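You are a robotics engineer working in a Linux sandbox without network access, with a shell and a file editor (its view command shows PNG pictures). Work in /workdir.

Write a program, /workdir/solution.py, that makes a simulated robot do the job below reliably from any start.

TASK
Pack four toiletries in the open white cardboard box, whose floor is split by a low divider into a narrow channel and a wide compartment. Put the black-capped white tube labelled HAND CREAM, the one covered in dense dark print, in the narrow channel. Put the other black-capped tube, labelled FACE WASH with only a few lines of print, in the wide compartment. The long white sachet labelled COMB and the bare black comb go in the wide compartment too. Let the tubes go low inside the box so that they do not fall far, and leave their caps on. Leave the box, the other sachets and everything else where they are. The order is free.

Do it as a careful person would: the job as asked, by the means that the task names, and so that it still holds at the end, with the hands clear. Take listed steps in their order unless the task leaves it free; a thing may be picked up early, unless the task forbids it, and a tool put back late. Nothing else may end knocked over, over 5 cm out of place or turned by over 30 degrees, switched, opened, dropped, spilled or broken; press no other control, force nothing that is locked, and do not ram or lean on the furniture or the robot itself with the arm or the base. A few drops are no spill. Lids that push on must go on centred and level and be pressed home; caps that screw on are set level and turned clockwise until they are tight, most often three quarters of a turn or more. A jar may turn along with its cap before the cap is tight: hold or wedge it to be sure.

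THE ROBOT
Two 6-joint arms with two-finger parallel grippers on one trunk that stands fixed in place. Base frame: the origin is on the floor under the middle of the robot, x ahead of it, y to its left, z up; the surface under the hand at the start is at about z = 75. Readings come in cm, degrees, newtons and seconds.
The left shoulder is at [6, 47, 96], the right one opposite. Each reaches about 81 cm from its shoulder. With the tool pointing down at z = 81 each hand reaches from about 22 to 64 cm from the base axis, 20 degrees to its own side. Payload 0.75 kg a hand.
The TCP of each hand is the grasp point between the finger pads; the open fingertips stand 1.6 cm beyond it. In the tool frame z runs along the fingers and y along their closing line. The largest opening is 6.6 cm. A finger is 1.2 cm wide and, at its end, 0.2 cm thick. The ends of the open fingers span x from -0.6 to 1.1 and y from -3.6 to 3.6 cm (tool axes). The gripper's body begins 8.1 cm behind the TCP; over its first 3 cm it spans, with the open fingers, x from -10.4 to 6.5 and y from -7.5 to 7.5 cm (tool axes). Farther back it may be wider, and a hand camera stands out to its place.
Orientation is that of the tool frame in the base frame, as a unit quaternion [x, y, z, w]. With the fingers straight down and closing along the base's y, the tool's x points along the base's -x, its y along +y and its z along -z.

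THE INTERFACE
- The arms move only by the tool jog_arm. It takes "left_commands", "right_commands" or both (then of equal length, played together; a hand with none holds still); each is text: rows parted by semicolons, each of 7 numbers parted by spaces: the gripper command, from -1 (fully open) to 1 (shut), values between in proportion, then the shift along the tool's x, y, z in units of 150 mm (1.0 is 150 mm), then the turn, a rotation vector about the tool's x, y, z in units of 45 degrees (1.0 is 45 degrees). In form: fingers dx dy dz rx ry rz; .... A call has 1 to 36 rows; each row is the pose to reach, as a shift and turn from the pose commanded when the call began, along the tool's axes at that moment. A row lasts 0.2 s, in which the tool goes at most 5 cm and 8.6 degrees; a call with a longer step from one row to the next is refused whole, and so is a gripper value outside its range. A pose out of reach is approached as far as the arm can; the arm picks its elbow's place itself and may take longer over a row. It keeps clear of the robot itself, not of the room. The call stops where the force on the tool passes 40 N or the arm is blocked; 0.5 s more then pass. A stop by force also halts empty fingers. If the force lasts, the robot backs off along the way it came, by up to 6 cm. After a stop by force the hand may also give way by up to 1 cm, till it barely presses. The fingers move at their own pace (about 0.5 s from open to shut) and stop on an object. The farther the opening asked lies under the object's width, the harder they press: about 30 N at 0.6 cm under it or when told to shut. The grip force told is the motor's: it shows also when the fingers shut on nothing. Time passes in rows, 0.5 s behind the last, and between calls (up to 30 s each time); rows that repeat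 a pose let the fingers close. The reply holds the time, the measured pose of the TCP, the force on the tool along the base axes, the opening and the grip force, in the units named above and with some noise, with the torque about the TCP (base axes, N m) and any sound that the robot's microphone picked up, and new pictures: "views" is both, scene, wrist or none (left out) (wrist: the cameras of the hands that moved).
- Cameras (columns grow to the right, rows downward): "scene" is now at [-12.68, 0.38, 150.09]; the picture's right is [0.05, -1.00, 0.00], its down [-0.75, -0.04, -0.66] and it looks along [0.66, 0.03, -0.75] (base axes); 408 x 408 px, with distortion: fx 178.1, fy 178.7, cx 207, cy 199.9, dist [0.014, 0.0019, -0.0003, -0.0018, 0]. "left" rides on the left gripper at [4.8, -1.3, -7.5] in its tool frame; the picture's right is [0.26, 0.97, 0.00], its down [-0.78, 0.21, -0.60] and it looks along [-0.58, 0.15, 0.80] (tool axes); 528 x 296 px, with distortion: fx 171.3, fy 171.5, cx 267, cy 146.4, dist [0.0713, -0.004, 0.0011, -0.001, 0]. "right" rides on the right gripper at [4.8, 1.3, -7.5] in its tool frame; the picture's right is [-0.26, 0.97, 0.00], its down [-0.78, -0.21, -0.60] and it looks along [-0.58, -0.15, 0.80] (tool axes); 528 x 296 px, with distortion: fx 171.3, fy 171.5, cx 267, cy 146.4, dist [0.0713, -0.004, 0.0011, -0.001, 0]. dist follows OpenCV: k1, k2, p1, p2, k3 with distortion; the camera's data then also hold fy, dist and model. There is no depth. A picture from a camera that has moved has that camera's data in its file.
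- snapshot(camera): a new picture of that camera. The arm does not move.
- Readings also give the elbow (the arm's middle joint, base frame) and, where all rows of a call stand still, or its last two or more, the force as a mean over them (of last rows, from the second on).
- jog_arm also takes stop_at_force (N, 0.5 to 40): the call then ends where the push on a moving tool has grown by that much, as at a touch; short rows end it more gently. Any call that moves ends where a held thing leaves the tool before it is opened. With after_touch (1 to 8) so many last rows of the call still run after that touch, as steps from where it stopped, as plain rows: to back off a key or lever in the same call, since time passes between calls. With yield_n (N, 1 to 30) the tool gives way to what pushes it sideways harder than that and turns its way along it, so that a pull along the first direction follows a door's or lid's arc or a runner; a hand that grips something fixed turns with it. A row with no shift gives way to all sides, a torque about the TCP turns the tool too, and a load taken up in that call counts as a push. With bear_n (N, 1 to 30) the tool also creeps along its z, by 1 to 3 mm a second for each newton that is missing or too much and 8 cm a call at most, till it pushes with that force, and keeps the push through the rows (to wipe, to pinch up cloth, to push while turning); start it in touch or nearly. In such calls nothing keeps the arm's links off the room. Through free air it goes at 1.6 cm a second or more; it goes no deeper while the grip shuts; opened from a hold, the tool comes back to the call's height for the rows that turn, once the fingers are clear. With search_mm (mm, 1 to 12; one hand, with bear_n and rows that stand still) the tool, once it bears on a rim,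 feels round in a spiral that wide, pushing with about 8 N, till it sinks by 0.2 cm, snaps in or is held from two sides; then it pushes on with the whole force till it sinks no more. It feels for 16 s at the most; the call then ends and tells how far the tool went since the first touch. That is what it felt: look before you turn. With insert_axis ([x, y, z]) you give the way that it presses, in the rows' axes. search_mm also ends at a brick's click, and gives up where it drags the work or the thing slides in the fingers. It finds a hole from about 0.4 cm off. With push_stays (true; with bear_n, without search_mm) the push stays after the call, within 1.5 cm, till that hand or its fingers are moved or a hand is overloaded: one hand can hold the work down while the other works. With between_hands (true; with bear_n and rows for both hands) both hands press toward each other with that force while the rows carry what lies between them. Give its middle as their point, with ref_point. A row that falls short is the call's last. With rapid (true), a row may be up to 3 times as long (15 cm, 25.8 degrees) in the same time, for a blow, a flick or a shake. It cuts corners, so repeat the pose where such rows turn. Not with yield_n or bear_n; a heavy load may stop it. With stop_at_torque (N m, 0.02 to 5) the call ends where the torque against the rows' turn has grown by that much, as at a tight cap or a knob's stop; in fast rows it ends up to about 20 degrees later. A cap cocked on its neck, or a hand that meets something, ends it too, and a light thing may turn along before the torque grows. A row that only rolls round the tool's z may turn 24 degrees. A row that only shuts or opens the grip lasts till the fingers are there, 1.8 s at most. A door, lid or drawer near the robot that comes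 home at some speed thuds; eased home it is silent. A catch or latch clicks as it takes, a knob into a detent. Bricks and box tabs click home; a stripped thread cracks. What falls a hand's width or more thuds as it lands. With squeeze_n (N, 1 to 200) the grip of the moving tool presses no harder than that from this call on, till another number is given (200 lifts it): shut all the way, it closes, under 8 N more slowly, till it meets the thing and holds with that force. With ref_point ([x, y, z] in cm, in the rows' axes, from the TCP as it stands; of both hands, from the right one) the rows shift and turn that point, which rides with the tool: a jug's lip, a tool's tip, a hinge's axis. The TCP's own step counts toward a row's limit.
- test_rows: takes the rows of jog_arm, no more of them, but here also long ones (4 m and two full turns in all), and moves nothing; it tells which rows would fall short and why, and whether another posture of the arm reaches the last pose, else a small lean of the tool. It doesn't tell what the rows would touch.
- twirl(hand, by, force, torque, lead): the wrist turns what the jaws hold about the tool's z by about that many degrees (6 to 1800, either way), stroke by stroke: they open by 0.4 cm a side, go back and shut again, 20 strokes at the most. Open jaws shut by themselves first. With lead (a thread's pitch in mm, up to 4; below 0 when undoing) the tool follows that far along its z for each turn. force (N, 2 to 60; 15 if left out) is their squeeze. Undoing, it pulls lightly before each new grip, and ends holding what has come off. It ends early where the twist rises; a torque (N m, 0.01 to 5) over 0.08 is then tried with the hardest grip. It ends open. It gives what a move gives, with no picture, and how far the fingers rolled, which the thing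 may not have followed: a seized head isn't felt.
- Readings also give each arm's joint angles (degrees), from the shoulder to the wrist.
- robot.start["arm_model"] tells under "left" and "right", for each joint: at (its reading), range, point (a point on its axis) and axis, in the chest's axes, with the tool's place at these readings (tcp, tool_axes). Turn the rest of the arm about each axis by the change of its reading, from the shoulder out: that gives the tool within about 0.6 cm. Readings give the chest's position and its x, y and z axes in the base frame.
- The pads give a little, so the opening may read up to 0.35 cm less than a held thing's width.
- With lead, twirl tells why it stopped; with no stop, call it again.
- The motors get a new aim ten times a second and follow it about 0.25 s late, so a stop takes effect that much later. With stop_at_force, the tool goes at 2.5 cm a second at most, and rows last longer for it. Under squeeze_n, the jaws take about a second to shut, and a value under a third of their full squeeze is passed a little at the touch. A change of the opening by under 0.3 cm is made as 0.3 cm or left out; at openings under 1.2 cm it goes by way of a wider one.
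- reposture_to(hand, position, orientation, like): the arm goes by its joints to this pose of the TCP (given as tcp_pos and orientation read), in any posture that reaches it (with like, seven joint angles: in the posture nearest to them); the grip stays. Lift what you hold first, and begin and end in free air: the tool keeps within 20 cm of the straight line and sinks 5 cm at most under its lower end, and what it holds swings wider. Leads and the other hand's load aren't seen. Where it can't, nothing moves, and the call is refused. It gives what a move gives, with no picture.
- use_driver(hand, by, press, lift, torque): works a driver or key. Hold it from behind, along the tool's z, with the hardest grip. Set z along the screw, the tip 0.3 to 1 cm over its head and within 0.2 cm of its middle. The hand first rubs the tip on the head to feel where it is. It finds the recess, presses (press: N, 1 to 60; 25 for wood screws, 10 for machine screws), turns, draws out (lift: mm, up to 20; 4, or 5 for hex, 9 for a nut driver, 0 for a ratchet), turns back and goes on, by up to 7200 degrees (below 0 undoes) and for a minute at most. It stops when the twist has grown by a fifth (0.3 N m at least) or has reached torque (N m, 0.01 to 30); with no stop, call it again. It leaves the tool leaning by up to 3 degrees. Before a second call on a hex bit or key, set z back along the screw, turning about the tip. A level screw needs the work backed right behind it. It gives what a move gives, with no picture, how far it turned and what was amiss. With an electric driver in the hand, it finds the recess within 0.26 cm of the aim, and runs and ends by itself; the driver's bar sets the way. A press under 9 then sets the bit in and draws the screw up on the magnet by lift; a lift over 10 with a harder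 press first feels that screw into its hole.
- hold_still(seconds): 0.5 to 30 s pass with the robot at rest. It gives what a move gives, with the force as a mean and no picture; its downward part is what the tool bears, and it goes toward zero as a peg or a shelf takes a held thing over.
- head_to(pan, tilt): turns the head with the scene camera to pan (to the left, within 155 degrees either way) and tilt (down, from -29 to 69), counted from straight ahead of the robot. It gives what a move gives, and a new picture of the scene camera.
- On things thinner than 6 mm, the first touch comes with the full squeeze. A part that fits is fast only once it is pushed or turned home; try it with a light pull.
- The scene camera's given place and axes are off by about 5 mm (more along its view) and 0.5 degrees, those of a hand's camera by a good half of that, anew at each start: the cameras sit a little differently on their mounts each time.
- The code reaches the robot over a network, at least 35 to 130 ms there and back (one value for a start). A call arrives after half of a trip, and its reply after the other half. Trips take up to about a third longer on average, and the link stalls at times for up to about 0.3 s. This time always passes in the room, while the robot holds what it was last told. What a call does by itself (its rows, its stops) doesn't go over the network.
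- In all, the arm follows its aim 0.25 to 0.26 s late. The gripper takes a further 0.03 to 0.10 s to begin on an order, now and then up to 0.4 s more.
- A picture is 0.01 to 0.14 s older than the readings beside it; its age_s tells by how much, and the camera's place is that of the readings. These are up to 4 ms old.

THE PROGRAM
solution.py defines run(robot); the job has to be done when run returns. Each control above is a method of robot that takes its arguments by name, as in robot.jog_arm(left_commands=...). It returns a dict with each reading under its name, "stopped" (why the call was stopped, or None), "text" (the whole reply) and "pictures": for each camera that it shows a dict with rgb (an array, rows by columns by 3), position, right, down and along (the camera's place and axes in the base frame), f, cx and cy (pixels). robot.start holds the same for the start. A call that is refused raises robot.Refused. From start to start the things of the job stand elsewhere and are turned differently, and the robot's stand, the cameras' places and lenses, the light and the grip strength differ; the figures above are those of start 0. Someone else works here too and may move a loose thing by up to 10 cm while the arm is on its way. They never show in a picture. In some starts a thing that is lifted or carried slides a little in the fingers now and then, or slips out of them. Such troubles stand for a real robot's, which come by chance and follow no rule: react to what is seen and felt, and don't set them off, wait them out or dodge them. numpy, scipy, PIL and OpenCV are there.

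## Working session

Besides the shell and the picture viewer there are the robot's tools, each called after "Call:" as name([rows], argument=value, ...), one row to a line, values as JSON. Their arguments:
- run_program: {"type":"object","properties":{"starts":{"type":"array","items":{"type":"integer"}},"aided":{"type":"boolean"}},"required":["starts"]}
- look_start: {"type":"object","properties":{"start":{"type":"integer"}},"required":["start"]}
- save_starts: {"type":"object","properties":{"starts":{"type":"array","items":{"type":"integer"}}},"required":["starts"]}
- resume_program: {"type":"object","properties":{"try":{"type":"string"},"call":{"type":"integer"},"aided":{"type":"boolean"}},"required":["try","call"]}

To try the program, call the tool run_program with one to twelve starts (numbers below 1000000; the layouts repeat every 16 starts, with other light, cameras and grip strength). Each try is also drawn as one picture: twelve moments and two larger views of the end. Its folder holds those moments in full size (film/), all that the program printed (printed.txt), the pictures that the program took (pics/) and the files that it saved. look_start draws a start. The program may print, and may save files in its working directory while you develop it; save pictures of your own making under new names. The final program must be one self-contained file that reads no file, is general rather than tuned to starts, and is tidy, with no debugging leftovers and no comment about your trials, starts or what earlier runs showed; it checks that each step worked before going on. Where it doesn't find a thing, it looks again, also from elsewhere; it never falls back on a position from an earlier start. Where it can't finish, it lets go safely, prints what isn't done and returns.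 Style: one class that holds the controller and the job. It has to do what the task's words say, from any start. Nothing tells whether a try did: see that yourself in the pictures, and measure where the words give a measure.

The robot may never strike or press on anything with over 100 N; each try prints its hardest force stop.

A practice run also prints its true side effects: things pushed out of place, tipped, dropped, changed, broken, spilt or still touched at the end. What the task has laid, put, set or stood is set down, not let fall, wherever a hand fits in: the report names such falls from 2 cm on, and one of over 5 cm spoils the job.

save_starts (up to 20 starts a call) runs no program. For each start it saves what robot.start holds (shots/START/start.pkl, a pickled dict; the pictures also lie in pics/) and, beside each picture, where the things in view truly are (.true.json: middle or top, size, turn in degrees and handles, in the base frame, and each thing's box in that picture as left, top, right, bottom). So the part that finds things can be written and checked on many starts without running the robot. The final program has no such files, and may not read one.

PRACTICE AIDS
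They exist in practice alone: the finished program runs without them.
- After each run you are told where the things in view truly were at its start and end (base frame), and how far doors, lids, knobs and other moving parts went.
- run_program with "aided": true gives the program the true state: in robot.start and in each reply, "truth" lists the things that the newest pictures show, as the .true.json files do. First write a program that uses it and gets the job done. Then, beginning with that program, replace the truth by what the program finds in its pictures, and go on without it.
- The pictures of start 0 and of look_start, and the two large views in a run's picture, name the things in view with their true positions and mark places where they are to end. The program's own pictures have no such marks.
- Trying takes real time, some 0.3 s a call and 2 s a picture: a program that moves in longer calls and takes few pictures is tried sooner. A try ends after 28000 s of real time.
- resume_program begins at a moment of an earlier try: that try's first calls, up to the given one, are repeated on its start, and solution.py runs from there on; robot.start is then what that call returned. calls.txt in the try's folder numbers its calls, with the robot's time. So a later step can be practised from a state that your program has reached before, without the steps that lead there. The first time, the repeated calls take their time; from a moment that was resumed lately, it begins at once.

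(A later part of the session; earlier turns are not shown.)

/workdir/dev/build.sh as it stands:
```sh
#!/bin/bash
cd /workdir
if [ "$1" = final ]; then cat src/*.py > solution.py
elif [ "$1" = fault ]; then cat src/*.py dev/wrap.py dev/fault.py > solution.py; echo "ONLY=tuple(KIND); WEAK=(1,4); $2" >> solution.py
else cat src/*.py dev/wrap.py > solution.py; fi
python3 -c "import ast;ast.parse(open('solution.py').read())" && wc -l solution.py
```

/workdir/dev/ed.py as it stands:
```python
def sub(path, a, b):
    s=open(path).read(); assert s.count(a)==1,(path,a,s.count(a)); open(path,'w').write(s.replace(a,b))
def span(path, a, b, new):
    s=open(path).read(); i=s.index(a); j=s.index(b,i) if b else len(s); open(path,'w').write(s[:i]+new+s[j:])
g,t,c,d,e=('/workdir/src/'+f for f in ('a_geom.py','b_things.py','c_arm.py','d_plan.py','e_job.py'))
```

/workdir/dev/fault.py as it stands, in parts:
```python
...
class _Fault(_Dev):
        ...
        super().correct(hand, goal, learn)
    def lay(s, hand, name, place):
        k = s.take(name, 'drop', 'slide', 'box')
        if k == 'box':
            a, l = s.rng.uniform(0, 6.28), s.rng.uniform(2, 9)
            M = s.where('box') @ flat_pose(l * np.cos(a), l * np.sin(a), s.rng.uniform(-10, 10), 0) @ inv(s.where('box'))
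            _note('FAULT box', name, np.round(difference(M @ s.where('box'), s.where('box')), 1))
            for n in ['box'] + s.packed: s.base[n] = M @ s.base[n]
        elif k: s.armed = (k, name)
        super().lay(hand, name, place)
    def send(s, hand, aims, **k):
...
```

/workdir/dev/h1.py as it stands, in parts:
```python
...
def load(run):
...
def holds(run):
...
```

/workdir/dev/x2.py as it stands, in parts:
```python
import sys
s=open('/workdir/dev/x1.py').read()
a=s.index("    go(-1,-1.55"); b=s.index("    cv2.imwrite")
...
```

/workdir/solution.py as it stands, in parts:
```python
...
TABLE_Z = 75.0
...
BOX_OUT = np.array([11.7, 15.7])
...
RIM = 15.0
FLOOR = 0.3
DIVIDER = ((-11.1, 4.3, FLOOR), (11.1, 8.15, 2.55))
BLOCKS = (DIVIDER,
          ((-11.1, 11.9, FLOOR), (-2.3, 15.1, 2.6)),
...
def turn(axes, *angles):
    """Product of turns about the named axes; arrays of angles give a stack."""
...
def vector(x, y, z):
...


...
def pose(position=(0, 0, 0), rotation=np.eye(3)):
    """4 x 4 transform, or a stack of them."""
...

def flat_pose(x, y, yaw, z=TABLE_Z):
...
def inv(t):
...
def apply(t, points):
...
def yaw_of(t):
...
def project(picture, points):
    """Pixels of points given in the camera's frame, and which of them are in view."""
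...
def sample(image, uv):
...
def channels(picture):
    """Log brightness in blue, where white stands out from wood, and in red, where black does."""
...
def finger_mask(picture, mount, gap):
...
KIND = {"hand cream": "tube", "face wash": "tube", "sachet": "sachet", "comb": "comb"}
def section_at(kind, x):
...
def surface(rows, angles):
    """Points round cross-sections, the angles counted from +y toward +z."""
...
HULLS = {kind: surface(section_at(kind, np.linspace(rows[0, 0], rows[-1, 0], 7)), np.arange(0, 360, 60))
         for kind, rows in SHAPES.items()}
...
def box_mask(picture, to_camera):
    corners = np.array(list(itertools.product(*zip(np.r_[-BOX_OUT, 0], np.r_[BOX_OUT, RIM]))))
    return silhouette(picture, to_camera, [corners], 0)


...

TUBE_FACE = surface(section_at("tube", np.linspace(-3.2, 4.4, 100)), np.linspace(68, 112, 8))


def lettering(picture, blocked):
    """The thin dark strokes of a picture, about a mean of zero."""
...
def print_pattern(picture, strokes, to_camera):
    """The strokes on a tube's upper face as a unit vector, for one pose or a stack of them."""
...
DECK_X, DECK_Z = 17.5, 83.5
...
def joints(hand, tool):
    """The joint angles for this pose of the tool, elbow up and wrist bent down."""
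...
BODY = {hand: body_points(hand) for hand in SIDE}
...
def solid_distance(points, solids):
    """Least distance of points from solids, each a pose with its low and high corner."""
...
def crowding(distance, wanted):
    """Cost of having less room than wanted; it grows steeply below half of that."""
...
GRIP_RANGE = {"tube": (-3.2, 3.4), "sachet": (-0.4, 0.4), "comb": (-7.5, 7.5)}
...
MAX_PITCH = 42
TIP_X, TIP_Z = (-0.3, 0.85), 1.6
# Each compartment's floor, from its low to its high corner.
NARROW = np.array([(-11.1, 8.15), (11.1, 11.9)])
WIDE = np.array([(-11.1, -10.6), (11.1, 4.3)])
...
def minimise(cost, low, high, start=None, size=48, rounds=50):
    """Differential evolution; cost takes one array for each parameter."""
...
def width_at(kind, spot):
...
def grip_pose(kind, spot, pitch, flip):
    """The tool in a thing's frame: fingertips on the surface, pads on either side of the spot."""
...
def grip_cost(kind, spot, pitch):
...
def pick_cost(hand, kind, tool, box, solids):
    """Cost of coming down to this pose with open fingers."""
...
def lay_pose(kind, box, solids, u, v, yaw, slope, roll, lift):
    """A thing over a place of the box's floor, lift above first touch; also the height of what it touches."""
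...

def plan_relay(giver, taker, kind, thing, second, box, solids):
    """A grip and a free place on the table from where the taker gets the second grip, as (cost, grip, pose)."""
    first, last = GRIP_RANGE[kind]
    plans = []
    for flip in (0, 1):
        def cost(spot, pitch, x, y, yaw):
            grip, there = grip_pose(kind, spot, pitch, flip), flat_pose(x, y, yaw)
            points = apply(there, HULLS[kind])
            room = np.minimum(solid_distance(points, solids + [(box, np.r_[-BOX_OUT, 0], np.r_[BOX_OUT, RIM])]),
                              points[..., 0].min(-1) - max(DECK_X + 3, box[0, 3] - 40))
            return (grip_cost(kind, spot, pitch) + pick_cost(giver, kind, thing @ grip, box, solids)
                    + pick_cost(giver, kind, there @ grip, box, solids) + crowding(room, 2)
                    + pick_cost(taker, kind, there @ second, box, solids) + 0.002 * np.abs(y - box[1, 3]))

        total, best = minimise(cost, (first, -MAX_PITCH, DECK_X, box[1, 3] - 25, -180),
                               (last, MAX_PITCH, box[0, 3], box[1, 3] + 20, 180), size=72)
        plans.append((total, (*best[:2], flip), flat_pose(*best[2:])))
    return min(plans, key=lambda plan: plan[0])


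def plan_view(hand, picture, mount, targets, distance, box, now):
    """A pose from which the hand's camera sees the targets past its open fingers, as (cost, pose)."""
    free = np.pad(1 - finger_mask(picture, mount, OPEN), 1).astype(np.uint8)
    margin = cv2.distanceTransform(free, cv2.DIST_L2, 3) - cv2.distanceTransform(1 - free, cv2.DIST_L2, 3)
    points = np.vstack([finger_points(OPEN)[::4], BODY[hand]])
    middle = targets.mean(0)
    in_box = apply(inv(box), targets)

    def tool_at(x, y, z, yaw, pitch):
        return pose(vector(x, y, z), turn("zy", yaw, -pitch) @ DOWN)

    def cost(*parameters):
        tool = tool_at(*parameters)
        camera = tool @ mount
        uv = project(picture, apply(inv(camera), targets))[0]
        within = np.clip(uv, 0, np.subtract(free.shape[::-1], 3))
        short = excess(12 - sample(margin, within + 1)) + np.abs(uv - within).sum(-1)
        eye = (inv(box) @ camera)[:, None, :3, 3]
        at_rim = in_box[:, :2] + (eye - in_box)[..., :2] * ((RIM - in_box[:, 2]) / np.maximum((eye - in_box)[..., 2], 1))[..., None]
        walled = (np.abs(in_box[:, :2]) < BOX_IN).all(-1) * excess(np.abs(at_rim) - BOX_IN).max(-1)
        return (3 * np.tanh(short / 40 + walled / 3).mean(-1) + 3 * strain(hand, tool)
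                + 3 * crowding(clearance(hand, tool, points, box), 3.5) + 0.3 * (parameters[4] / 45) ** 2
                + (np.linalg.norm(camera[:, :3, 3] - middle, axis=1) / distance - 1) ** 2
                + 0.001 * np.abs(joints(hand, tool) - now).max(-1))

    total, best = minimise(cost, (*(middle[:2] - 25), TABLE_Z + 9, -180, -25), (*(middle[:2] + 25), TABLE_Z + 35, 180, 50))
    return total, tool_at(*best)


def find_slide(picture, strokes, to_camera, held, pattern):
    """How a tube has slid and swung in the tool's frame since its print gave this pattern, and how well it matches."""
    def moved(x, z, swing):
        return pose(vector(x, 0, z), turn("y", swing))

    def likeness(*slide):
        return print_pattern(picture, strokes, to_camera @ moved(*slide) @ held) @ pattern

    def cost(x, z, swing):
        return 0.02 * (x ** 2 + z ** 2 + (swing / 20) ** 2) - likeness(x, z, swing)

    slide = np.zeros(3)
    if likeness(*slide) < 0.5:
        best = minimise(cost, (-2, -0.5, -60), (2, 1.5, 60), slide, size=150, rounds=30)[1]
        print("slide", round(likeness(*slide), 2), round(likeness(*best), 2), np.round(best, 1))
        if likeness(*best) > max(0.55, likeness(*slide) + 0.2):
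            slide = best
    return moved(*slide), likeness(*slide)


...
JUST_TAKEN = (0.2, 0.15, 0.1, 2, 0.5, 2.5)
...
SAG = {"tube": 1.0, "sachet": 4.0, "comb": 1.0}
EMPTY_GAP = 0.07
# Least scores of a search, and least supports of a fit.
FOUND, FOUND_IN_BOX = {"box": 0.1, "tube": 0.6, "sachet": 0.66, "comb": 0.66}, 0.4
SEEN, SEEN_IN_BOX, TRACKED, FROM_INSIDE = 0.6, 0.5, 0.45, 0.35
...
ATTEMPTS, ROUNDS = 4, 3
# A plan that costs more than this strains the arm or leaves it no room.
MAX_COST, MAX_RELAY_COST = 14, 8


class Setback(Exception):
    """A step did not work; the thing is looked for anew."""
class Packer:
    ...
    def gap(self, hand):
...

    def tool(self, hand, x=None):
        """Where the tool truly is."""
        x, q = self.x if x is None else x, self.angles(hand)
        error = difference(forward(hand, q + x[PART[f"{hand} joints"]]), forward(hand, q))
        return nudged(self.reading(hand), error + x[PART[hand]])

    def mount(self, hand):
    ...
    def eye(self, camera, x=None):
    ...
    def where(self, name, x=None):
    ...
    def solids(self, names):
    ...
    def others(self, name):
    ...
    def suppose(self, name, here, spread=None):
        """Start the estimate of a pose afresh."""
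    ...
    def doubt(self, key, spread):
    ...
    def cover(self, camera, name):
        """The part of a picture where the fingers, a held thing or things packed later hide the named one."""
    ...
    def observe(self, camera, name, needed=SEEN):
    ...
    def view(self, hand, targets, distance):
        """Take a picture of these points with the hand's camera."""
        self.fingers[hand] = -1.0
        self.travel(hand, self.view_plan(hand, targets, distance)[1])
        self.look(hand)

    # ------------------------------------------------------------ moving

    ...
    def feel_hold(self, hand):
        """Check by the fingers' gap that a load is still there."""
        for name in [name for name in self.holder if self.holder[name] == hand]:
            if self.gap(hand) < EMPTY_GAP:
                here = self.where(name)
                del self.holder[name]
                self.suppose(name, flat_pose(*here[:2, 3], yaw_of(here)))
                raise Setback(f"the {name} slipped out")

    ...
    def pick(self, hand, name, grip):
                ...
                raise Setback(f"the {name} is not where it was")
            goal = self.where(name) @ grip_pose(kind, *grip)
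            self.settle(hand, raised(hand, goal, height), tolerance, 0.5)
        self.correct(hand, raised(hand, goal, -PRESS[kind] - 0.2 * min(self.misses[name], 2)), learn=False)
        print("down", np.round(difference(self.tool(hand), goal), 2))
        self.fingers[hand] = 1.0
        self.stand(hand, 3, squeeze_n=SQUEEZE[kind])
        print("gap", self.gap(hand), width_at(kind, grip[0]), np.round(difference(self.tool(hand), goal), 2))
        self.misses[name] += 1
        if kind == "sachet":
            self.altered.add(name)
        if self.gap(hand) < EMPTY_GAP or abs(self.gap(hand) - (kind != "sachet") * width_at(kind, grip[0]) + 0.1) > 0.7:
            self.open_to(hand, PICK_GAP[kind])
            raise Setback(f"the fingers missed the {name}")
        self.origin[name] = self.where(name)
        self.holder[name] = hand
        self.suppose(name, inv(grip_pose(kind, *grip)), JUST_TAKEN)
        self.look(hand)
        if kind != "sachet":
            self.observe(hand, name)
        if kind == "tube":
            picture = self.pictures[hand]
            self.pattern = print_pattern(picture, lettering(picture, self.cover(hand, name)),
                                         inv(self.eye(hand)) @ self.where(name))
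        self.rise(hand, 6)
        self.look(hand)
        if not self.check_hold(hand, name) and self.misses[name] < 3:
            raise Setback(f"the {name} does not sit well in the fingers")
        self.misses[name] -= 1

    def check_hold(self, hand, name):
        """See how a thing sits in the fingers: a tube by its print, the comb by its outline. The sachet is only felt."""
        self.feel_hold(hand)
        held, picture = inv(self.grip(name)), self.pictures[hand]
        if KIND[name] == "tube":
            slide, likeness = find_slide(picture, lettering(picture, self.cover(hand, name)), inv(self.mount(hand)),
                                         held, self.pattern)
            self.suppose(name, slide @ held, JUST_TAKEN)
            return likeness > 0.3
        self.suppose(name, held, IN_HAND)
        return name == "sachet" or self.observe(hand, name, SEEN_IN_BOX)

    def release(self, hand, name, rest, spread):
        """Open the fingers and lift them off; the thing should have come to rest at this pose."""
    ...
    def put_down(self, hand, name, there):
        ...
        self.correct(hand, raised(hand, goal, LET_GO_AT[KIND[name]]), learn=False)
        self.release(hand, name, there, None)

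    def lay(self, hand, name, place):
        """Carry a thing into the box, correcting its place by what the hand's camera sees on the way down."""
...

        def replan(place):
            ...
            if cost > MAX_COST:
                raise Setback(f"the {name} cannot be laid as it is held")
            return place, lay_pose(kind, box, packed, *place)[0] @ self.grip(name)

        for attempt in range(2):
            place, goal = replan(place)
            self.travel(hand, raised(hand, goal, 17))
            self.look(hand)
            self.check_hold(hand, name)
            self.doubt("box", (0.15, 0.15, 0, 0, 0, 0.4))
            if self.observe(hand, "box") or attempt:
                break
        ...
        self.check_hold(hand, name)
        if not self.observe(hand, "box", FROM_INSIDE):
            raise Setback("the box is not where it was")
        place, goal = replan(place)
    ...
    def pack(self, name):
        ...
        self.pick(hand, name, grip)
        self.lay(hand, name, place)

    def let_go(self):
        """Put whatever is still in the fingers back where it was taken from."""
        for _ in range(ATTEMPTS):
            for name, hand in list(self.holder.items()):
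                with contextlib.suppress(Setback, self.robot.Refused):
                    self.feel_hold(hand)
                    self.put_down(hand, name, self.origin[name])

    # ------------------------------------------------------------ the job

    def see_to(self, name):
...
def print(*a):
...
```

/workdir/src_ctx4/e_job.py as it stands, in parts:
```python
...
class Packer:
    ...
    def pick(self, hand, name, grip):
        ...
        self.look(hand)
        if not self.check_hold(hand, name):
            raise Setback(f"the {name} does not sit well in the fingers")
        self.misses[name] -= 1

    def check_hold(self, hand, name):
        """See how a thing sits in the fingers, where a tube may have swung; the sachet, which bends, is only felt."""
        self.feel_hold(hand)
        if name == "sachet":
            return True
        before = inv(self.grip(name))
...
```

View /workdir/pics/m.png

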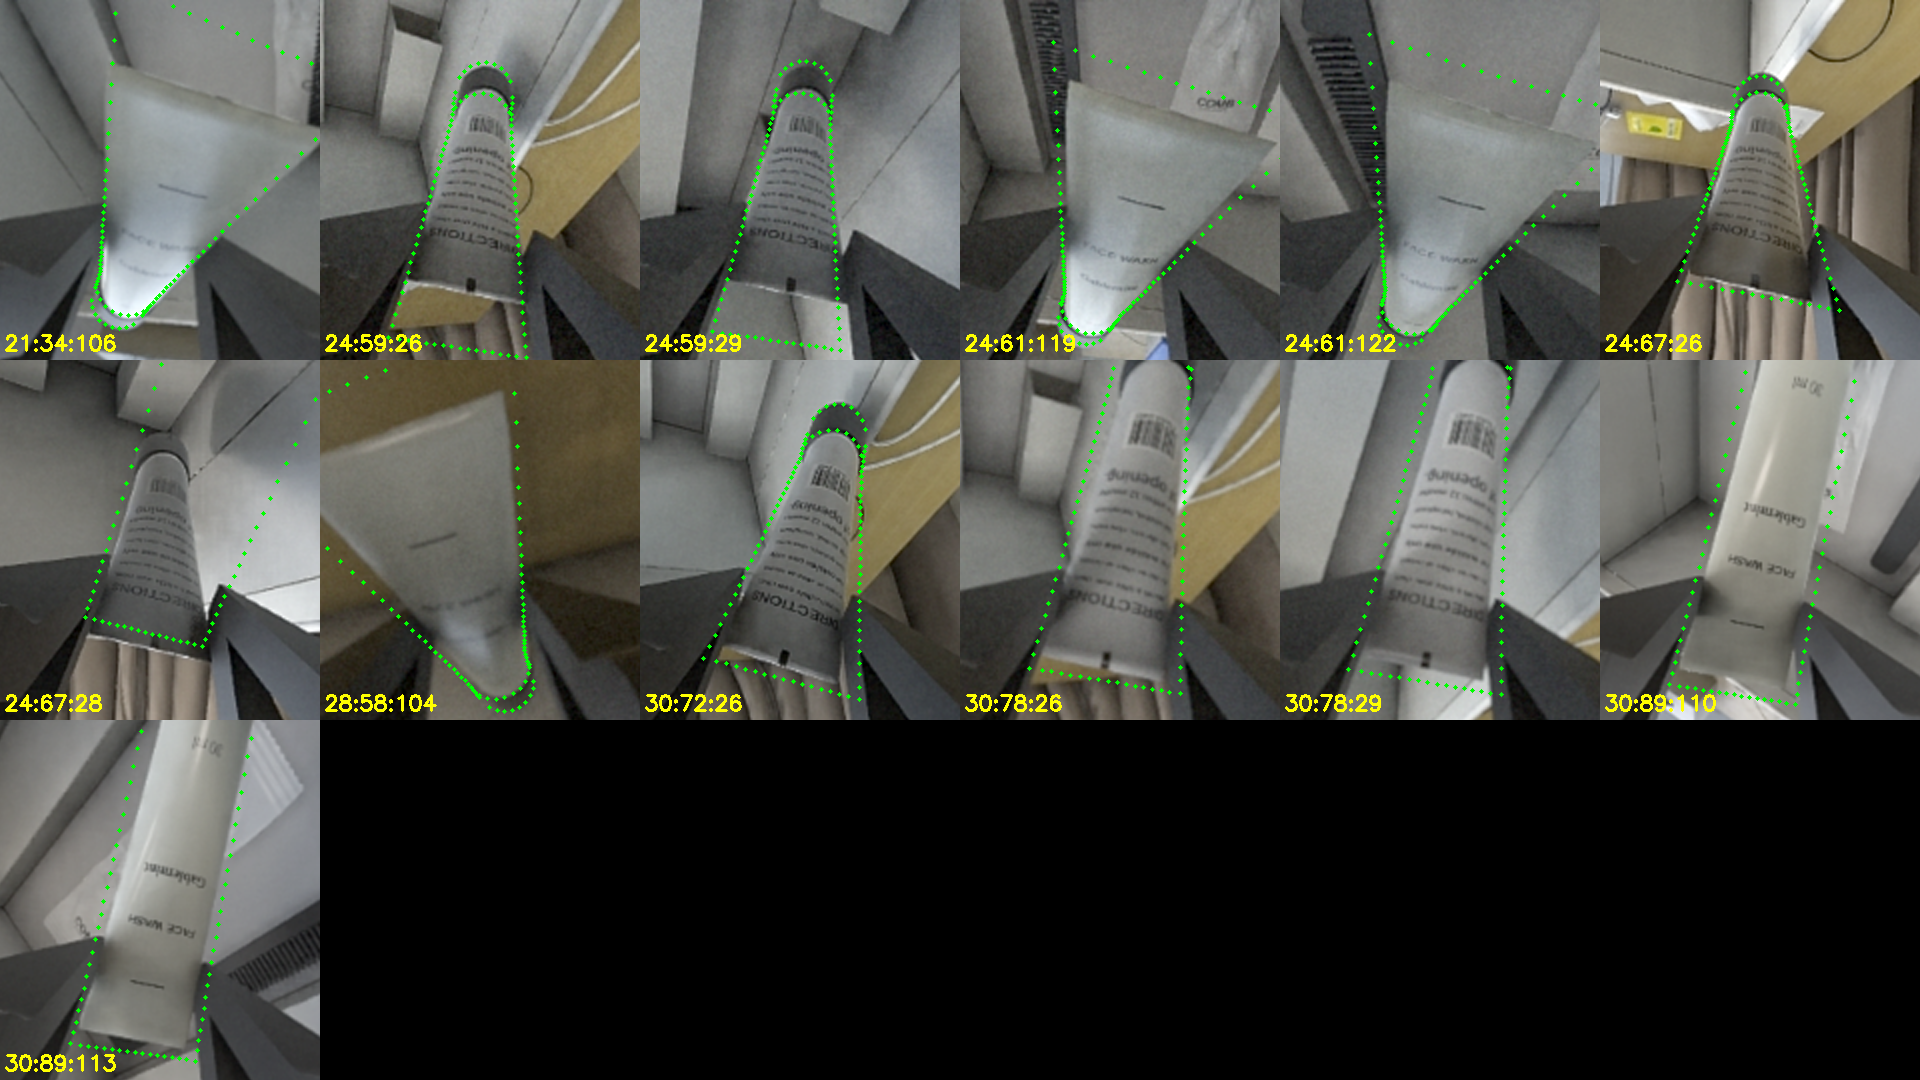

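```bash
cd /workdir && cp -r src src_ctx6 && cat > /tmp/p1.py <<'E'
import sys; sys.path.insert(0,'/workdir/dev')
from ed import *
sub(t,'''TUBE_FACE = surface(section_at("tube", np.linspace(-3.2, 4.4, 100)), np.linspace(68, 112, 8))
''','''TUBE_FACE = surface(section_at("tube", np.linspace(-3.2, 4.4, 100)), np.linspace(68, 112, 8))
TUBE_CAP = surface(section_at("tube", np.linspace(-5.6, -4.6, 3)), np.linspace(50, 130, 7))
TUBE_NECK = surface(section_at("tube", np.linspace(-4.0, -3.4, 3)), np.linspace(50, 130, 7))
''')
open(t,'a').write('''

def cap_contrast(picture, tone, to_camera):
    """How much darker than its neck a tube's cap is, for one pose or a stack of them."""
    (cap, cap_seen), (neck, neck_seen) = (project(picture, apply(to_camera, part)) for part in (TUBE_CAP, TUBE_NECK))
    contrast = np.tanh(sample(tone, neck) - sample(tone, cap)).reshape(cap_seen.shape)
    return (contrast * cap_seen * neck_seen).mean(-1)
''')
span(d,'def plan_relay','def plan_view','''def table_cost(kind, there, box, solids):
    """Cost of lying on the table too near the box, the other things or the robot."""
    points = apply(there, HULLS[kind])
    room = np.minimum(solid_distance(points, solids + [(box, *BOX_SOLID)]),
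                      points[..., 0].min(-1) - max(DECK_X + 3, box[0, 3] - 40))
    return crowding(room, 2)


def plan_relay(giver, taker, kind, thing, second, box, solids):
    """A grip and a free place on the table from where the taker gets the second grip, as (cost, grip, pose)."""
    first, last = GRIP_RANGE[kind]
    plans = []
    for flip in (0, 1):
        def cost(spot, pitch, x, y, yaw):
            grip, there = grip_pose(kind, spot, pitch, flip), flat_pose(x, y, yaw)
            return (grip_cost(kind, spot, pitch) + pick_cost(giver, kind, thing @ grip, box, solids)
                    + pick_cost(giver, kind, there @ grip, box, solids) + table_cost(kind, there, box, solids)
                    + pick_cost(taker, kind, there @ second, box, solids) + 0.002 * np.abs(y - box[1, 3]))

        total, best = minimise(cost, (first, -MAX_PITCH, DECK_X, box[1, 3] - 25, -180),
                               (last, MAX_PITCH, box[0, 3], box[1, 3] + 20, 180), size=72)
        plans.append((total, (*best[:2], flip), flat_pose(*best[2:])))
    return min(plans, key=lambda plan: plan[0])


def plan_rest(hand, kind, grip, origin, box, solids):
    """A pose on the table, near the origin and as flat as the hand allows, for a thing as it is held."""
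    x0, y0, yaw0 = *origin[:2, 3], yaw_of(origin)

    def resting(x, y, yaw, slope):
        there = pose(vector(x, y, 0), turn("zy", yaw, slope))
        there[..., 2, 3] = TABLE_Z - apply(there, HULLS[kind])[..., 2].min(-1)
        return there

    def cost(x, y, yaw, slope):
        tool = resting(x, y, yaw, slope) @ grip
        return (np.abs(slope) / 20 + 0.03 * np.hypot(x - x0, y - y0) + 0.001 * np.abs(yaw - yaw0)
                + crowding(apply(tool, BODY[hand])[..., 2].min(-1) - TABLE_Z, 3)
                + pick_cost(hand, kind, tool, box, solids) + table_cost(kind, flat_pose(x, y, yaw), box, solids))

    low, high = (DECK_X, y0 - 15, yaw0 - 180, -70), (box[0, 3] + 10, y0 + 15, yaw0 + 180, 70)
    return resting(*minimise(cost, low, high, (x0, y0, yaw0, 0), size=72)[1])


''')
span(d,'def find_slide','','''def find_slide(picture, blocked, to_camera, held, pattern):
    """How a tube has slid and swung in the tool's frame since its print gave this pattern, and how well it matches."""
    strokes, tone = lettering(picture, blocked), channels(picture)[1]

    def moved(x, z, swing, skew):
        return pose(PADS + vector(x, 0, z), turn("yz", swing, skew)) @ pose(-PADS)

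    def likeness(*slide):
        return print_pattern(picture, strokes, to_camera @ moved(*slide) @ held) @ pattern

    def cost(x, z, swing, skew):
        return (0.05 * (x ** 2 + z ** 2) + 0.02 * ((swing / 50) ** 2 + (skew / 5) ** 2) - likeness(x, z, swing, skew)
                - 0.6 * cap_contrast(picture, tone, to_camera @ moved(x, z, swing, skew) @ held))

    slide = np.zeros(4)
    if likeness(*slide) < 0.5:
        least, best = min((minimise(cost, (-2, -1, swing, -8), (2, 1, swing + 40, 8), size=120, rounds=30)
                           for swing in range(-100, 100, 40)), key=lambda found: found[0])
        print("slide", round(likeness(*slide), 2), round(cost(*slide), 2), round(least, 2), np.round(best, 1))
        if least < min(-0.45, cost(*slide) - 0.2):
            slide = best
    return moved(*slide), -cost(*slide)
''')
sub(d,'TIP_X, TIP_Z = (-0.3, 0.85), 1.6\n','TIP_X, TIP_Z = (-0.3, 0.85), 1.6\nPADS = np.array([0.3, 0, 0.9])\n')
sub(g,'FLOOR = 0.3\n','FLOOR = 0.3\nBOX_SOLID = np.r_[-BOX_OUT, 0], np.r_[BOX_OUT, RIM]\n')
sub(t,'zip(np.r_[-BOX_OUT, 0], np.r_[BOX_OUT, RIM])','zip(*BOX_SOLID)')
sub(e,'EMPTY_GAP = 0.07\n','# Shut fingers that read less than this, with what the pads give under the squeeze, hold nothing.\nEMPTY_GAP, PAD_GIVE = 0.15, 0.003\n')
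sub(e,'''    def tool(self, hand, x=None):''','''    def empty(self, hand):
        return self.gap(hand) + PAD_GIVE * self.now[f"{hand}_grasp_force"] < EMPTY_GAP

    def tool(self, hand, x=None):''')
sub(e,'            if self.gap(hand) < EMPTY_GAP:\n','            if self.empty(hand):\n')
sub(e,'''        self.misses[name] += 1
        if kind == "sachet":
            self.altered.add(name)
        if self.gap(hand) < EMPTY_GAP or abs(self.gap(hand) - (kind != "sachet") * width_at(kind, grip[0]) + 0.1) > 0.7:
''','''        if kind == "sachet":
            self.altered.add(name)
        if self.empty(hand) or abs(self.gap(hand) - (kind != "sachet") * width_at(kind, grip[0]) + 0.1) > 0.7:
            self.misses[name] += 1
''')
sub(e,'''        if not self.check_hold(hand, name) and self.misses[name] < 3:
            raise Setback(f"the {name} does not sit well in the fingers")
        self.misses[name] -= 1
''','''        if not self.check_hold(hand, name):
            self.regrip(name)

    def regrip(self, name):
        """Ask for a new grip, unless that has been tried often enough."""
        self.misses[name] += 1
        if self.misses[name] < 3:
            raise Setback(f"the {name} does not sit well in the fingers")
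''')
sub(e,'''            slide, likeness = find_slide(picture, lettering(picture, self.cover(hand, name)), inv(self.mount(hand)),
                                         held, self.pattern)
            self.suppose(name, slide @ held, JUST_TAKEN)
            return likeness > 0.3
''','''            slide, match = find_slide(picture, self.cover(hand, name), inv(self.mount(hand)), held, self.pattern)
            self.suppose(name, slide @ held, JUST_TAKEN)
            return match > 0.3
''')
sub(e,'        self.release(hand, name, there, None)\n','        self.release(hand, name, flat_pose(*there[:2, 3], yaw_of(there)), None)\n')
sub(e,'def lay(self, hand, name, place):','def lay(self, hand, name, place, planned):')
sub(e,'''                raise Setback(f"the {name} cannot be laid as it is held")
            return place, lay_pose(kind, box, packed, *place)[0] @ self.grip(name)
''','''                raise Setback(f"the {name} cannot be laid as it is held")
            if cost > planned + WORSE:
                self.regrip(name)
            return place, lay_pose(kind, box, packed, *place)[0] @ self.grip(name)

        def look():
            self.look(hand)
            if not self.check_hold(hand, name) and kind == "tube":
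                self.regrip(name)
''')
sub(e,'''            self.look(hand)
            self.check_hold(hand, name)
            self.doubt("box"''','''            look()
            self.doubt("box"''')
sub(e,'''        self.look(hand)
        self.check_hold(hand, name)
        if not self.observe(hand, "box", FROM_INSIDE)''','''        look()
        if not self.observe(hand, "box", FROM_INSIDE)''')
sub(e,'        self.lay(hand, name, place)\n','        self.lay(hand, name, place, cost)\n')
sub(e,'MAX_COST, MAX_RELAY_COST = 14, 8\n','MAX_COST, MAX_RELAY_COST = 14, 8\n# A thing whose laying has become so much dearer than planned is better taken anew.\nWORSE = 2\n')
span(e,'    def let_go(self):','    # ------------------------------------------------------------ the job','''    def let_go(self):
        """Set whatever is still in the fingers down on the table, near to where it was taken from."""
        for _ in range(ATTEMPTS):
            for name, hand in list(self.holder.items()):
                with contextlib.suppress(Setback, self.robot.Refused):
                    self.feel_hold(hand)
                    self.put_down(hand, name, plan_rest(hand, KIND[name], self.grip(name), self.origin[name],
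                                                        self.where("box"), self.solids(self.others(name))))

''')
sub('/workdir/dev/fault.py','def lay(s, hand, name, place):','def lay(s, hand, name, place, cost):')
sub('/workdir/dev/fault.py','super().lay(hand, name, place)','super().lay(hand, name, place, cost)')
E
python3 /tmp/p1.py && dev/build.sh && python3 dev/fake.py | tail -3 && cat > /tmp/t1.py <<'E'
import sys,pickle,time,cv2,numpy as np
sys.path.insert(0,'/workdir'); import solution as S
from solution import *
np.set_printoptions(suppress=True,linewidth=200)
H=pickle.load(open('/tmp/holds.pkl','rb')); ms=[]
for h in H:
    s0=h['seq'][0]; held=h['held']
    cov=lambda s: finger_mask(s['pic'],s['mount'],s['gap'])
    pattern=print_pattern(s0['pic'],lettering(s0['pic'],cov(s0)),inv(s0['mount'])@held)
    for s in h['seq'][1:]:
        sl,m=find_slide(s['pic'],cov(s),inv(s['mount']),held,pattern); held=sl@held
        if not s['fault']: ms.append(m)
        if not np.allclose(sl,np.eye(4)) or m<.45:
            print('   ',h['run'],s['n'],s['fault'],round(m,2))
            box=flat_pose(56.2,10,-3); T=plan_rest(h['hand'],'tube',inv(held),flat_pose(27,25,0),box,[]); tool=T@inv(held)
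            print('    rest',np.round(T[:3,3],1),round(yaw_of(T)),'slope',round(np.degrees(np.arcsin(T[2,0]))),'body',round(apply(tool,BODY[h['hand']])[:,2].min()-75,1),np.round(joints(h['hand'],tool)))
print(np.sort(ms)[:5])
for kind in ('tube','sachet','comb'):
  for o in (flat_pose(27,25,0),flat_pose(37,14,100),flat_pose(56,8,0)):
    T=plan_rest('left',kind,grip_pose(kind,0,20,0),o,flat_pose(56.2,10,-3),[]); print(kind,np.round(T[:3,3],2),round(yaw_of(T)),'slope',round(np.degrees(np.arcsin(T[2,0])),1))
E
python3 /tmp/t1.py
```

```text
1633 solution.py
121 calls
slide 0.48 -0.71 -0.74 [  1.   -0.  -19.1  -1.7]
slide -0.01 0.01 -0.65 [ -1.5  -0.2 -70.7  -2.6]
    024_start59 26 True 0.65
    rest [27.  25.  76.5] 54 slope 16 body 2.4 [ 13.  30. 124.  51.  66.  27.]
slide 0.33 -0.68 -0.73 [-0.2  0.3  1.5  1.1]
slide 0.21 -0.41 -0.98 [ 0.1  0.1  7.9 -0.1]
    024_start61 119 True 0.98
    rest [28.5 25.  74.9] 0 slope 0 body 3.9 [  32.   37.  105.   19.   71. -160.]
slide 0.16 -0.16 -0.51 [  0.   -0.6 -83.6  -2.7]
    024_start67 26 True 0.51
    rest [27.  25.  77.8] 54 slope 30 body 2.4 [ 12.  31. 123.  51.  68.  27.]
slide 0.27 -0.51 -0.52 [ 0.1 -0.2 -0.6  2.2]
slide 0.46 -0.68 -0.71 [ 0.1 -0.1  0.6 -1.2]
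slide 0.1 -0.1 -0.73 [  0.   -0.6 -76.2   4.3]
    030_start72 26 True 0.73
    rest [27.  25.  77.1] 54 slope 23 body 2.4 [ 12.  28. 129.  57.  60.  23.]
slide 0.08 -0.08 -0.7 [ -0.    0.1 -58.9  -1.6]
    030_start78 26 True 0.7
    rest [27.  25.  75.7] 54 slope 9 body 2.5 [ 14.  30. 125.  49.  58.  28.]
slide 0.13 -0.13 -0.7 [  0.1  -0.1 -43.4  -1.9]
    030_start89 110 True 0.7
    rest [27.  25.  74.9] 54 slope 0 body 5.8 [ 24.  24. 130.  39.  41.  44.]
[0.50554073 0.51033288 0.53109843 0.58618785 0.60382164]
tube [28.55 25.   74.87] 0 slope -0.0
tube [36.99 14.   74.87] 64 slope 0.0
tube [36.88  8.98 74.87] -3 slope -0.0
sachet [27.   25.01 74.91] 86 slope -0.0
sachet [37.   14.   74.91] 65 slope -0.0
sachet [34.47  9.08 74.91] -3 slope 0.0
comb [26.99 24.98 74.97] 87 slope -0.0
comb [36.99 14.   74.97] 65 slope 0.0
comb [37.11  8.71 74.97] 59 slope -0.0
```

```bash
cd /workdir && dev/build.sh fault "COUNT=4; KINDS=('slide',); ONLY=('hand cream','face wash'); WEAK=(2,6)"
```

```text
1685 solution.py
```

Call:
run_program(starts=[72,78,59,67,89,70,76,85], aided=true)

```text
start 72: the program ran to its end; ended at 323 s after 162 calls; force stops 0; side effects: camera base was pushed out of place; usb thick c was pushed out of place; small charger was pushed out of place; oil bottle was pushed out of place; battery flat was pushed out of place; toner bottle was pushed out of place; picture: runs/031_start72/film.png
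truly, at the start (base frame, cm): hand cream tube middle [27.0, 25.0, 75.9], turned -90.0 degrees; narrow box compartment top [56.7, 19.9, 75.3], turned -93.0 degrees; face wash tube middle [37.0, 14.1, 75.9], turned -92.0 degrees; comb sachet middle [32.0, 3.0, 75.5], turned 0.0 degrees; comb middle [43.9, -14.4, 75.2], turned -109.0 degrees; tube cap middle [21.8, 25.0, 76.3], turned -90.0 degrees; tube cap middle [42.2, 13.9, 76.3], turned -92.0 degrees; white box middle [56.2, 10.0, 82.5], turned -93.0 degrees
truly, at the end (base frame, cm): hand cream tube middle [64.1, 18.9, 76.3], turned 70.0 degrees; narrow box compartment top [66.3, 18.0, 75.3], turned -110.0 degrees; face wash tube middle [59.3, 6.5, 76.3], turned 95.0 degrees; wide box compartment top [61.8, 5.7, 75.3], turned -110.0 degrees; comb sachet middle [63.8, 8.7, 75.7]; comb middle [63.9, 10.5, 76.2], turned -114.0 degrees
! faults {'hand cream': 'slide', 'face wash': 'slide'}
Setback: the hand cream slipped out.
Setback: the face wash slipped out.

start 78: the program ran to its end; ended at 318 s after 159 calls; force stops 0; side effects: none; picture: runs/031_start78/film.png
truly, at the start (base frame, cm): hand cream tube middle [32.0, 30.0, 75.9], turned -90.0 degrees; face wash tube middle [42.0, 19.1, 75.9], turned -92.0 degrees; comb sachet middle [37.0, 8.0, 75.5], turned 0.0 degrees; comb middle [47.2, -14.2, 75.2], turned -12.0 degrees; tube cap middle [26.8, 30.0, 76.3], turned -90.0 degrees; tube cap middle [47.2, 18.9, 76.3], turned -92.0 degrees; white box middle [61.3, 15.0, 82.5], turned -93.0 degrees
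truly, at the end (base frame, cm): hand cream tube middle [61.2, 24.1, 76.3], turned -83.0 degrees; narrow box compartment top [63.8, 24.1, 75.3], turned -88.0 degrees; face wash tube middle [61.5, 11.4, 76.6], turned 125.0 degrees; wide box compartment top [64.2, 11.0, 75.3], turned -88.0 degrees; comb sachet middle [64.6, 14.1, 75.7]; comb middle [64.6, 5.6, 75.6], turned -89.0 degrees
! faults {'hand cream': 'slide', 'face wash': 'slide'}
Setback: the hand cream does not sit well in the fingers.

start 59: the program ran to its end; ended at 267 s after 137 calls; force stops 0; side effects: hand cream was dropped, not set down; picture: runs/031_start59/film.png
truly, at the start (base frame, cm): hand cream tube middle [27.0, 25.0, 75.9], turned -90.0 degrees; narrow box compartment top [56.7, 19.9, 75.3], turned -93.0 degrees; face wash tube middle [37.0, 14.1, 75.9], turned -92.0 degrees; wide box compartment top [56.1, 6.8, 75.3], turned -93.0 degrees; comb sachet middle [32.0, 3.0, 75.5], turned 0.0 degrees; comb middle [38.7, -4.0, 75.2], turned 8.0 degrees; tube cap middle [42.2, 13.9, 76.3], turned -92.0 degrees; white box middle [56.2, 10.0, 82.5], turned -93.0 degrees; thick USB cable middle [67.0, 31.6, 75.9]
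truly, at the end (base frame, cm): hand cream tube middle [62.5, 19.7, 76.6], turned -86.0 degrees; narrow box compartment top [56.7, 19.9, 75.3], turned -93.0 degrees; face wash tube middle [56.5, 4.1, 76.3], turned -102.0 degrees; wide box compartment top [56.1, 6.8, 75.3], turned -93.0 degrees; comb sachet middle [56.1, 9.4, 75.9]; comb middle [56.7, 1.1, 75.6], turned 87.0 degrees
! faults {'hand cream': 'slide', 'face wash': 'slide'}
Setback: the hand cream does not sit well in the fingers.

start 67: the program ran to its end; ended at 345 s after 168 calls; force stops 0; side effects: none; picture: runs/031_start67/film.png
truly, at the start (base frame, cm): hand cream tube middle [32.0, 15.0, 75.9], turned -90.0 degrees; face wash tube middle [42.0, 4.1, 75.9], turned -92.0 degrees; comb sachet middle [37.0, -7.0, 75.5], turned 0.0 degrees; comb middle [44.4, -28.0, 75.2], turned -113.0 degrees; tube cap middle [26.8, 15.0, 76.3], turned -90.0 degrees; tube cap middle [47.2, 3.9, 76.3], turned -92.0 degrees
truly, at the end (base frame, cm): hand cream tube middle [65.9, 9.6, 76.3], turned -93.0 degrees; face wash tube middle [60.5, -4.5, 76.6], turned -65.0 degrees; comb sachet middle [63.2, -3.1, 75.7]; comb middle [62.4, -0.2, 76.0], turned -84.0 degrees
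! faults {'hand cream': 'slide', 'face wash': 'slide'}
Setback: the hand cream cannot be laid as it is held.
Setback: the face wash slipped out.

start 89: the program ran to its end; ended at 239 s after 120 calls; force stops 0; side effects: none; picture: runs/031_start89/film.png
truly, at the start (base frame, cm): hand cream tube middle [27.0, 15.0, 75.9], turned -90.0 degrees; face wash tube middle [37.0, 4.1, 75.9], turned -92.0 degrees; comb sachet middle [32.0, -7.0, 75.5], turned 0.0 degrees; comb middle [39.1, -29.4, 75.2], turned 29.0 degrees; tube cap middle [21.8, 15.0, 76.3], turned -90.0 degrees; tube cap middle [42.2, 3.9, 76.3], turned -92.0 degrees; white box middle [56.2, 0.0, 82.5], turned -93.0 degrees
truly, at the end (base frame, cm): hand cream tube middle [55.1, 9.5, 76.3], turned -89.0 degrees; narrow box compartment top [56.8, 9.7, 75.3], turned -92.0 degrees; face wash tube middle [51.7, -4.0, 76.7], turned 133.0 degrees; wide box compartment top [56.2, -3.4, 75.3], turned -92.0 degrees; comb sachet middle [57.0, -5.1, 75.7]; comb middle [55.3, -7.1, 76.1], turned -95.0 degrees
! faults {'hand cream': 'slide', 'face wash': 'slide'}

start 70: the program ran to its end; ended at 1158 s after 517 calls; force stops 1, the hardest at 40 N; side effects: none; picture: runs/031_start70/film.png
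truly, at the start (base frame, cm): hand cream tube middle [27.0, 10.0, 75.9], turned -90.0 degrees; face wash tube middle [37.0, -0.9, 75.9], turned -92.0 degrees; comb sachet middle [32.0, -12.0, 75.5], turned 0.0 degrees; comb middle [41.4, -27.5, 75.2], turned 108.0 degrees; tube cap middle [21.8, 10.0, 76.3], turned -90.0 degrees; tube cap middle [42.2, -1.1, 76.3], turned -92.0 degrees; white box middle [56.2, -5.0, 82.5], turned -93.0 degrees
truly, at the end (base frame, cm): hand cream tube middle [54.6, 5.0, 76.3], turned 91.0 degrees; narrow box compartment top [56.6, 4.7, 75.3], turned -92.0 degrees; face wash tube middle [37.7, 2.4, 81.0], turned 166.0 degrees; wide box compartment top [56.0, -8.4, 75.3], turned -92.0 degrees; comb sachet middle [55.3, -9.8, 75.8]; comb middle [56.4, -3.0, 75.6], turned 88.0 degrees
! faults {'face wash': 'slide', 'hand cream': 'slide'}
Setback: row 1 steps farther than a row can; nothing moved.
Setback: the face wash does not sit well in the fingers.
Setback: the face wash is nowhere to be seen.
Setback: the face wash is nowhere to be seen.
Setback: the face wash is nowhere to be seen.
Setback: the face wash is nowhere to be seen.
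Setback: the face wash is nowhere to be seen.
Setback: the face wash is nowhere to be seen.
Setback: the face wash is nowhere to be seen.
Setback: the face wash is nowhere to be seen.
Setback: the face wash is nowhere to be seen.
Setback: the face wash is nowhere to be seen.
Setback: the face wash is nowhere to be seen.
Not done: the face wash is not in its compartment.

start 76: the program ran to its end; ended at 262 s after 130 calls; force stops 1, the hardest at 40 N; side effects: none; picture: runs/031_start76/film.png
truly, at the start (base frame, cm): hand cream tube middle [37.0, 30.0, 75.9], turned -90.0 degrees; face wash tube middle [47.0, 19.1, 75.9], turned -92.0 degrees; comb sachet middle [42.0, 8.0, 75.5], turned 0.0 degrees; comb middle [45.3, -14.4, 75.2], turned 170.0 degrees; tube cap middle [31.8, 30.0, 76.3], turned -90.0 degrees; tube cap middle [52.2, 18.9, 76.3], turned -92.0 degrees; white box middle [66.2, 15.0, 82.5], turned -93.0 degrees
truly, at the end (base frame, cm): hand cream tube middle [64.1, 25.0, 76.3], turned -87.0 degrees; narrow box compartment top [66.7, 24.9, 75.3], turned -93.0 degrees; face wash tube middle [67.2, 10.7, 76.6], turned 173.0 degrees; wide box compartment top [66.1, 11.8, 75.3], turned -93.0 degrees; comb sachet middle [66.5, 14.4, 75.7]; comb middle [65.8, 16.2, 76.1], turned -94.0 degrees
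! faults {'face wash': 'slide', 'hand cream': 'slide'}

start 85: the program ran to its end; ended at 537 s after 267 calls; force stops 0; side effects: none; picture: runs/031_start85/film.png
truly, at the start (base frame, cm): hand cream tube middle [32.0, 20.0, 75.9], turned -90.0 degrees; face wash tube middle [42.0, 9.1, 75.9], turned -92.0 degrees; comb sachet middle [37.0, -2.0, 75.5], turned 0.0 degrees; comb middle [38.7, -24.7, 75.2], turned -54.0 degrees; tube cap middle [26.8, 20.0, 76.3], turned -90.0 degrees
truly, at the end (base frame, cm): hand cream tube middle [59.4, 14.8, 76.3], turned -89.0 degrees; narrow box compartment top [61.7, 14.8, 75.3], turned -93.0 degrees; face wash tube middle [62.5, 3.6, 76.9], turned -97.0 degrees; wide box compartment top [61.1, 1.7, 75.3], turned -93.0 degrees; comb sachet middle [62.4, 6.5, 75.8]; comb middle [61.7, 4.5, 75.9], turned -91.0 degrees
! faults {'hand cream': 'slide', 'face wash': 'slide'}
Setback: the sachet is not where it was laid.
Setback: no hand gets at the sachet.
Setback: no hand gets at the sachet.
Setback: no hand gets at the sachet.
Setback: the sachet is nowhere to be seen.
Setback: the sachet is nowhere to be seen.
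Setback: the sachet is nowhere to be seen.
```

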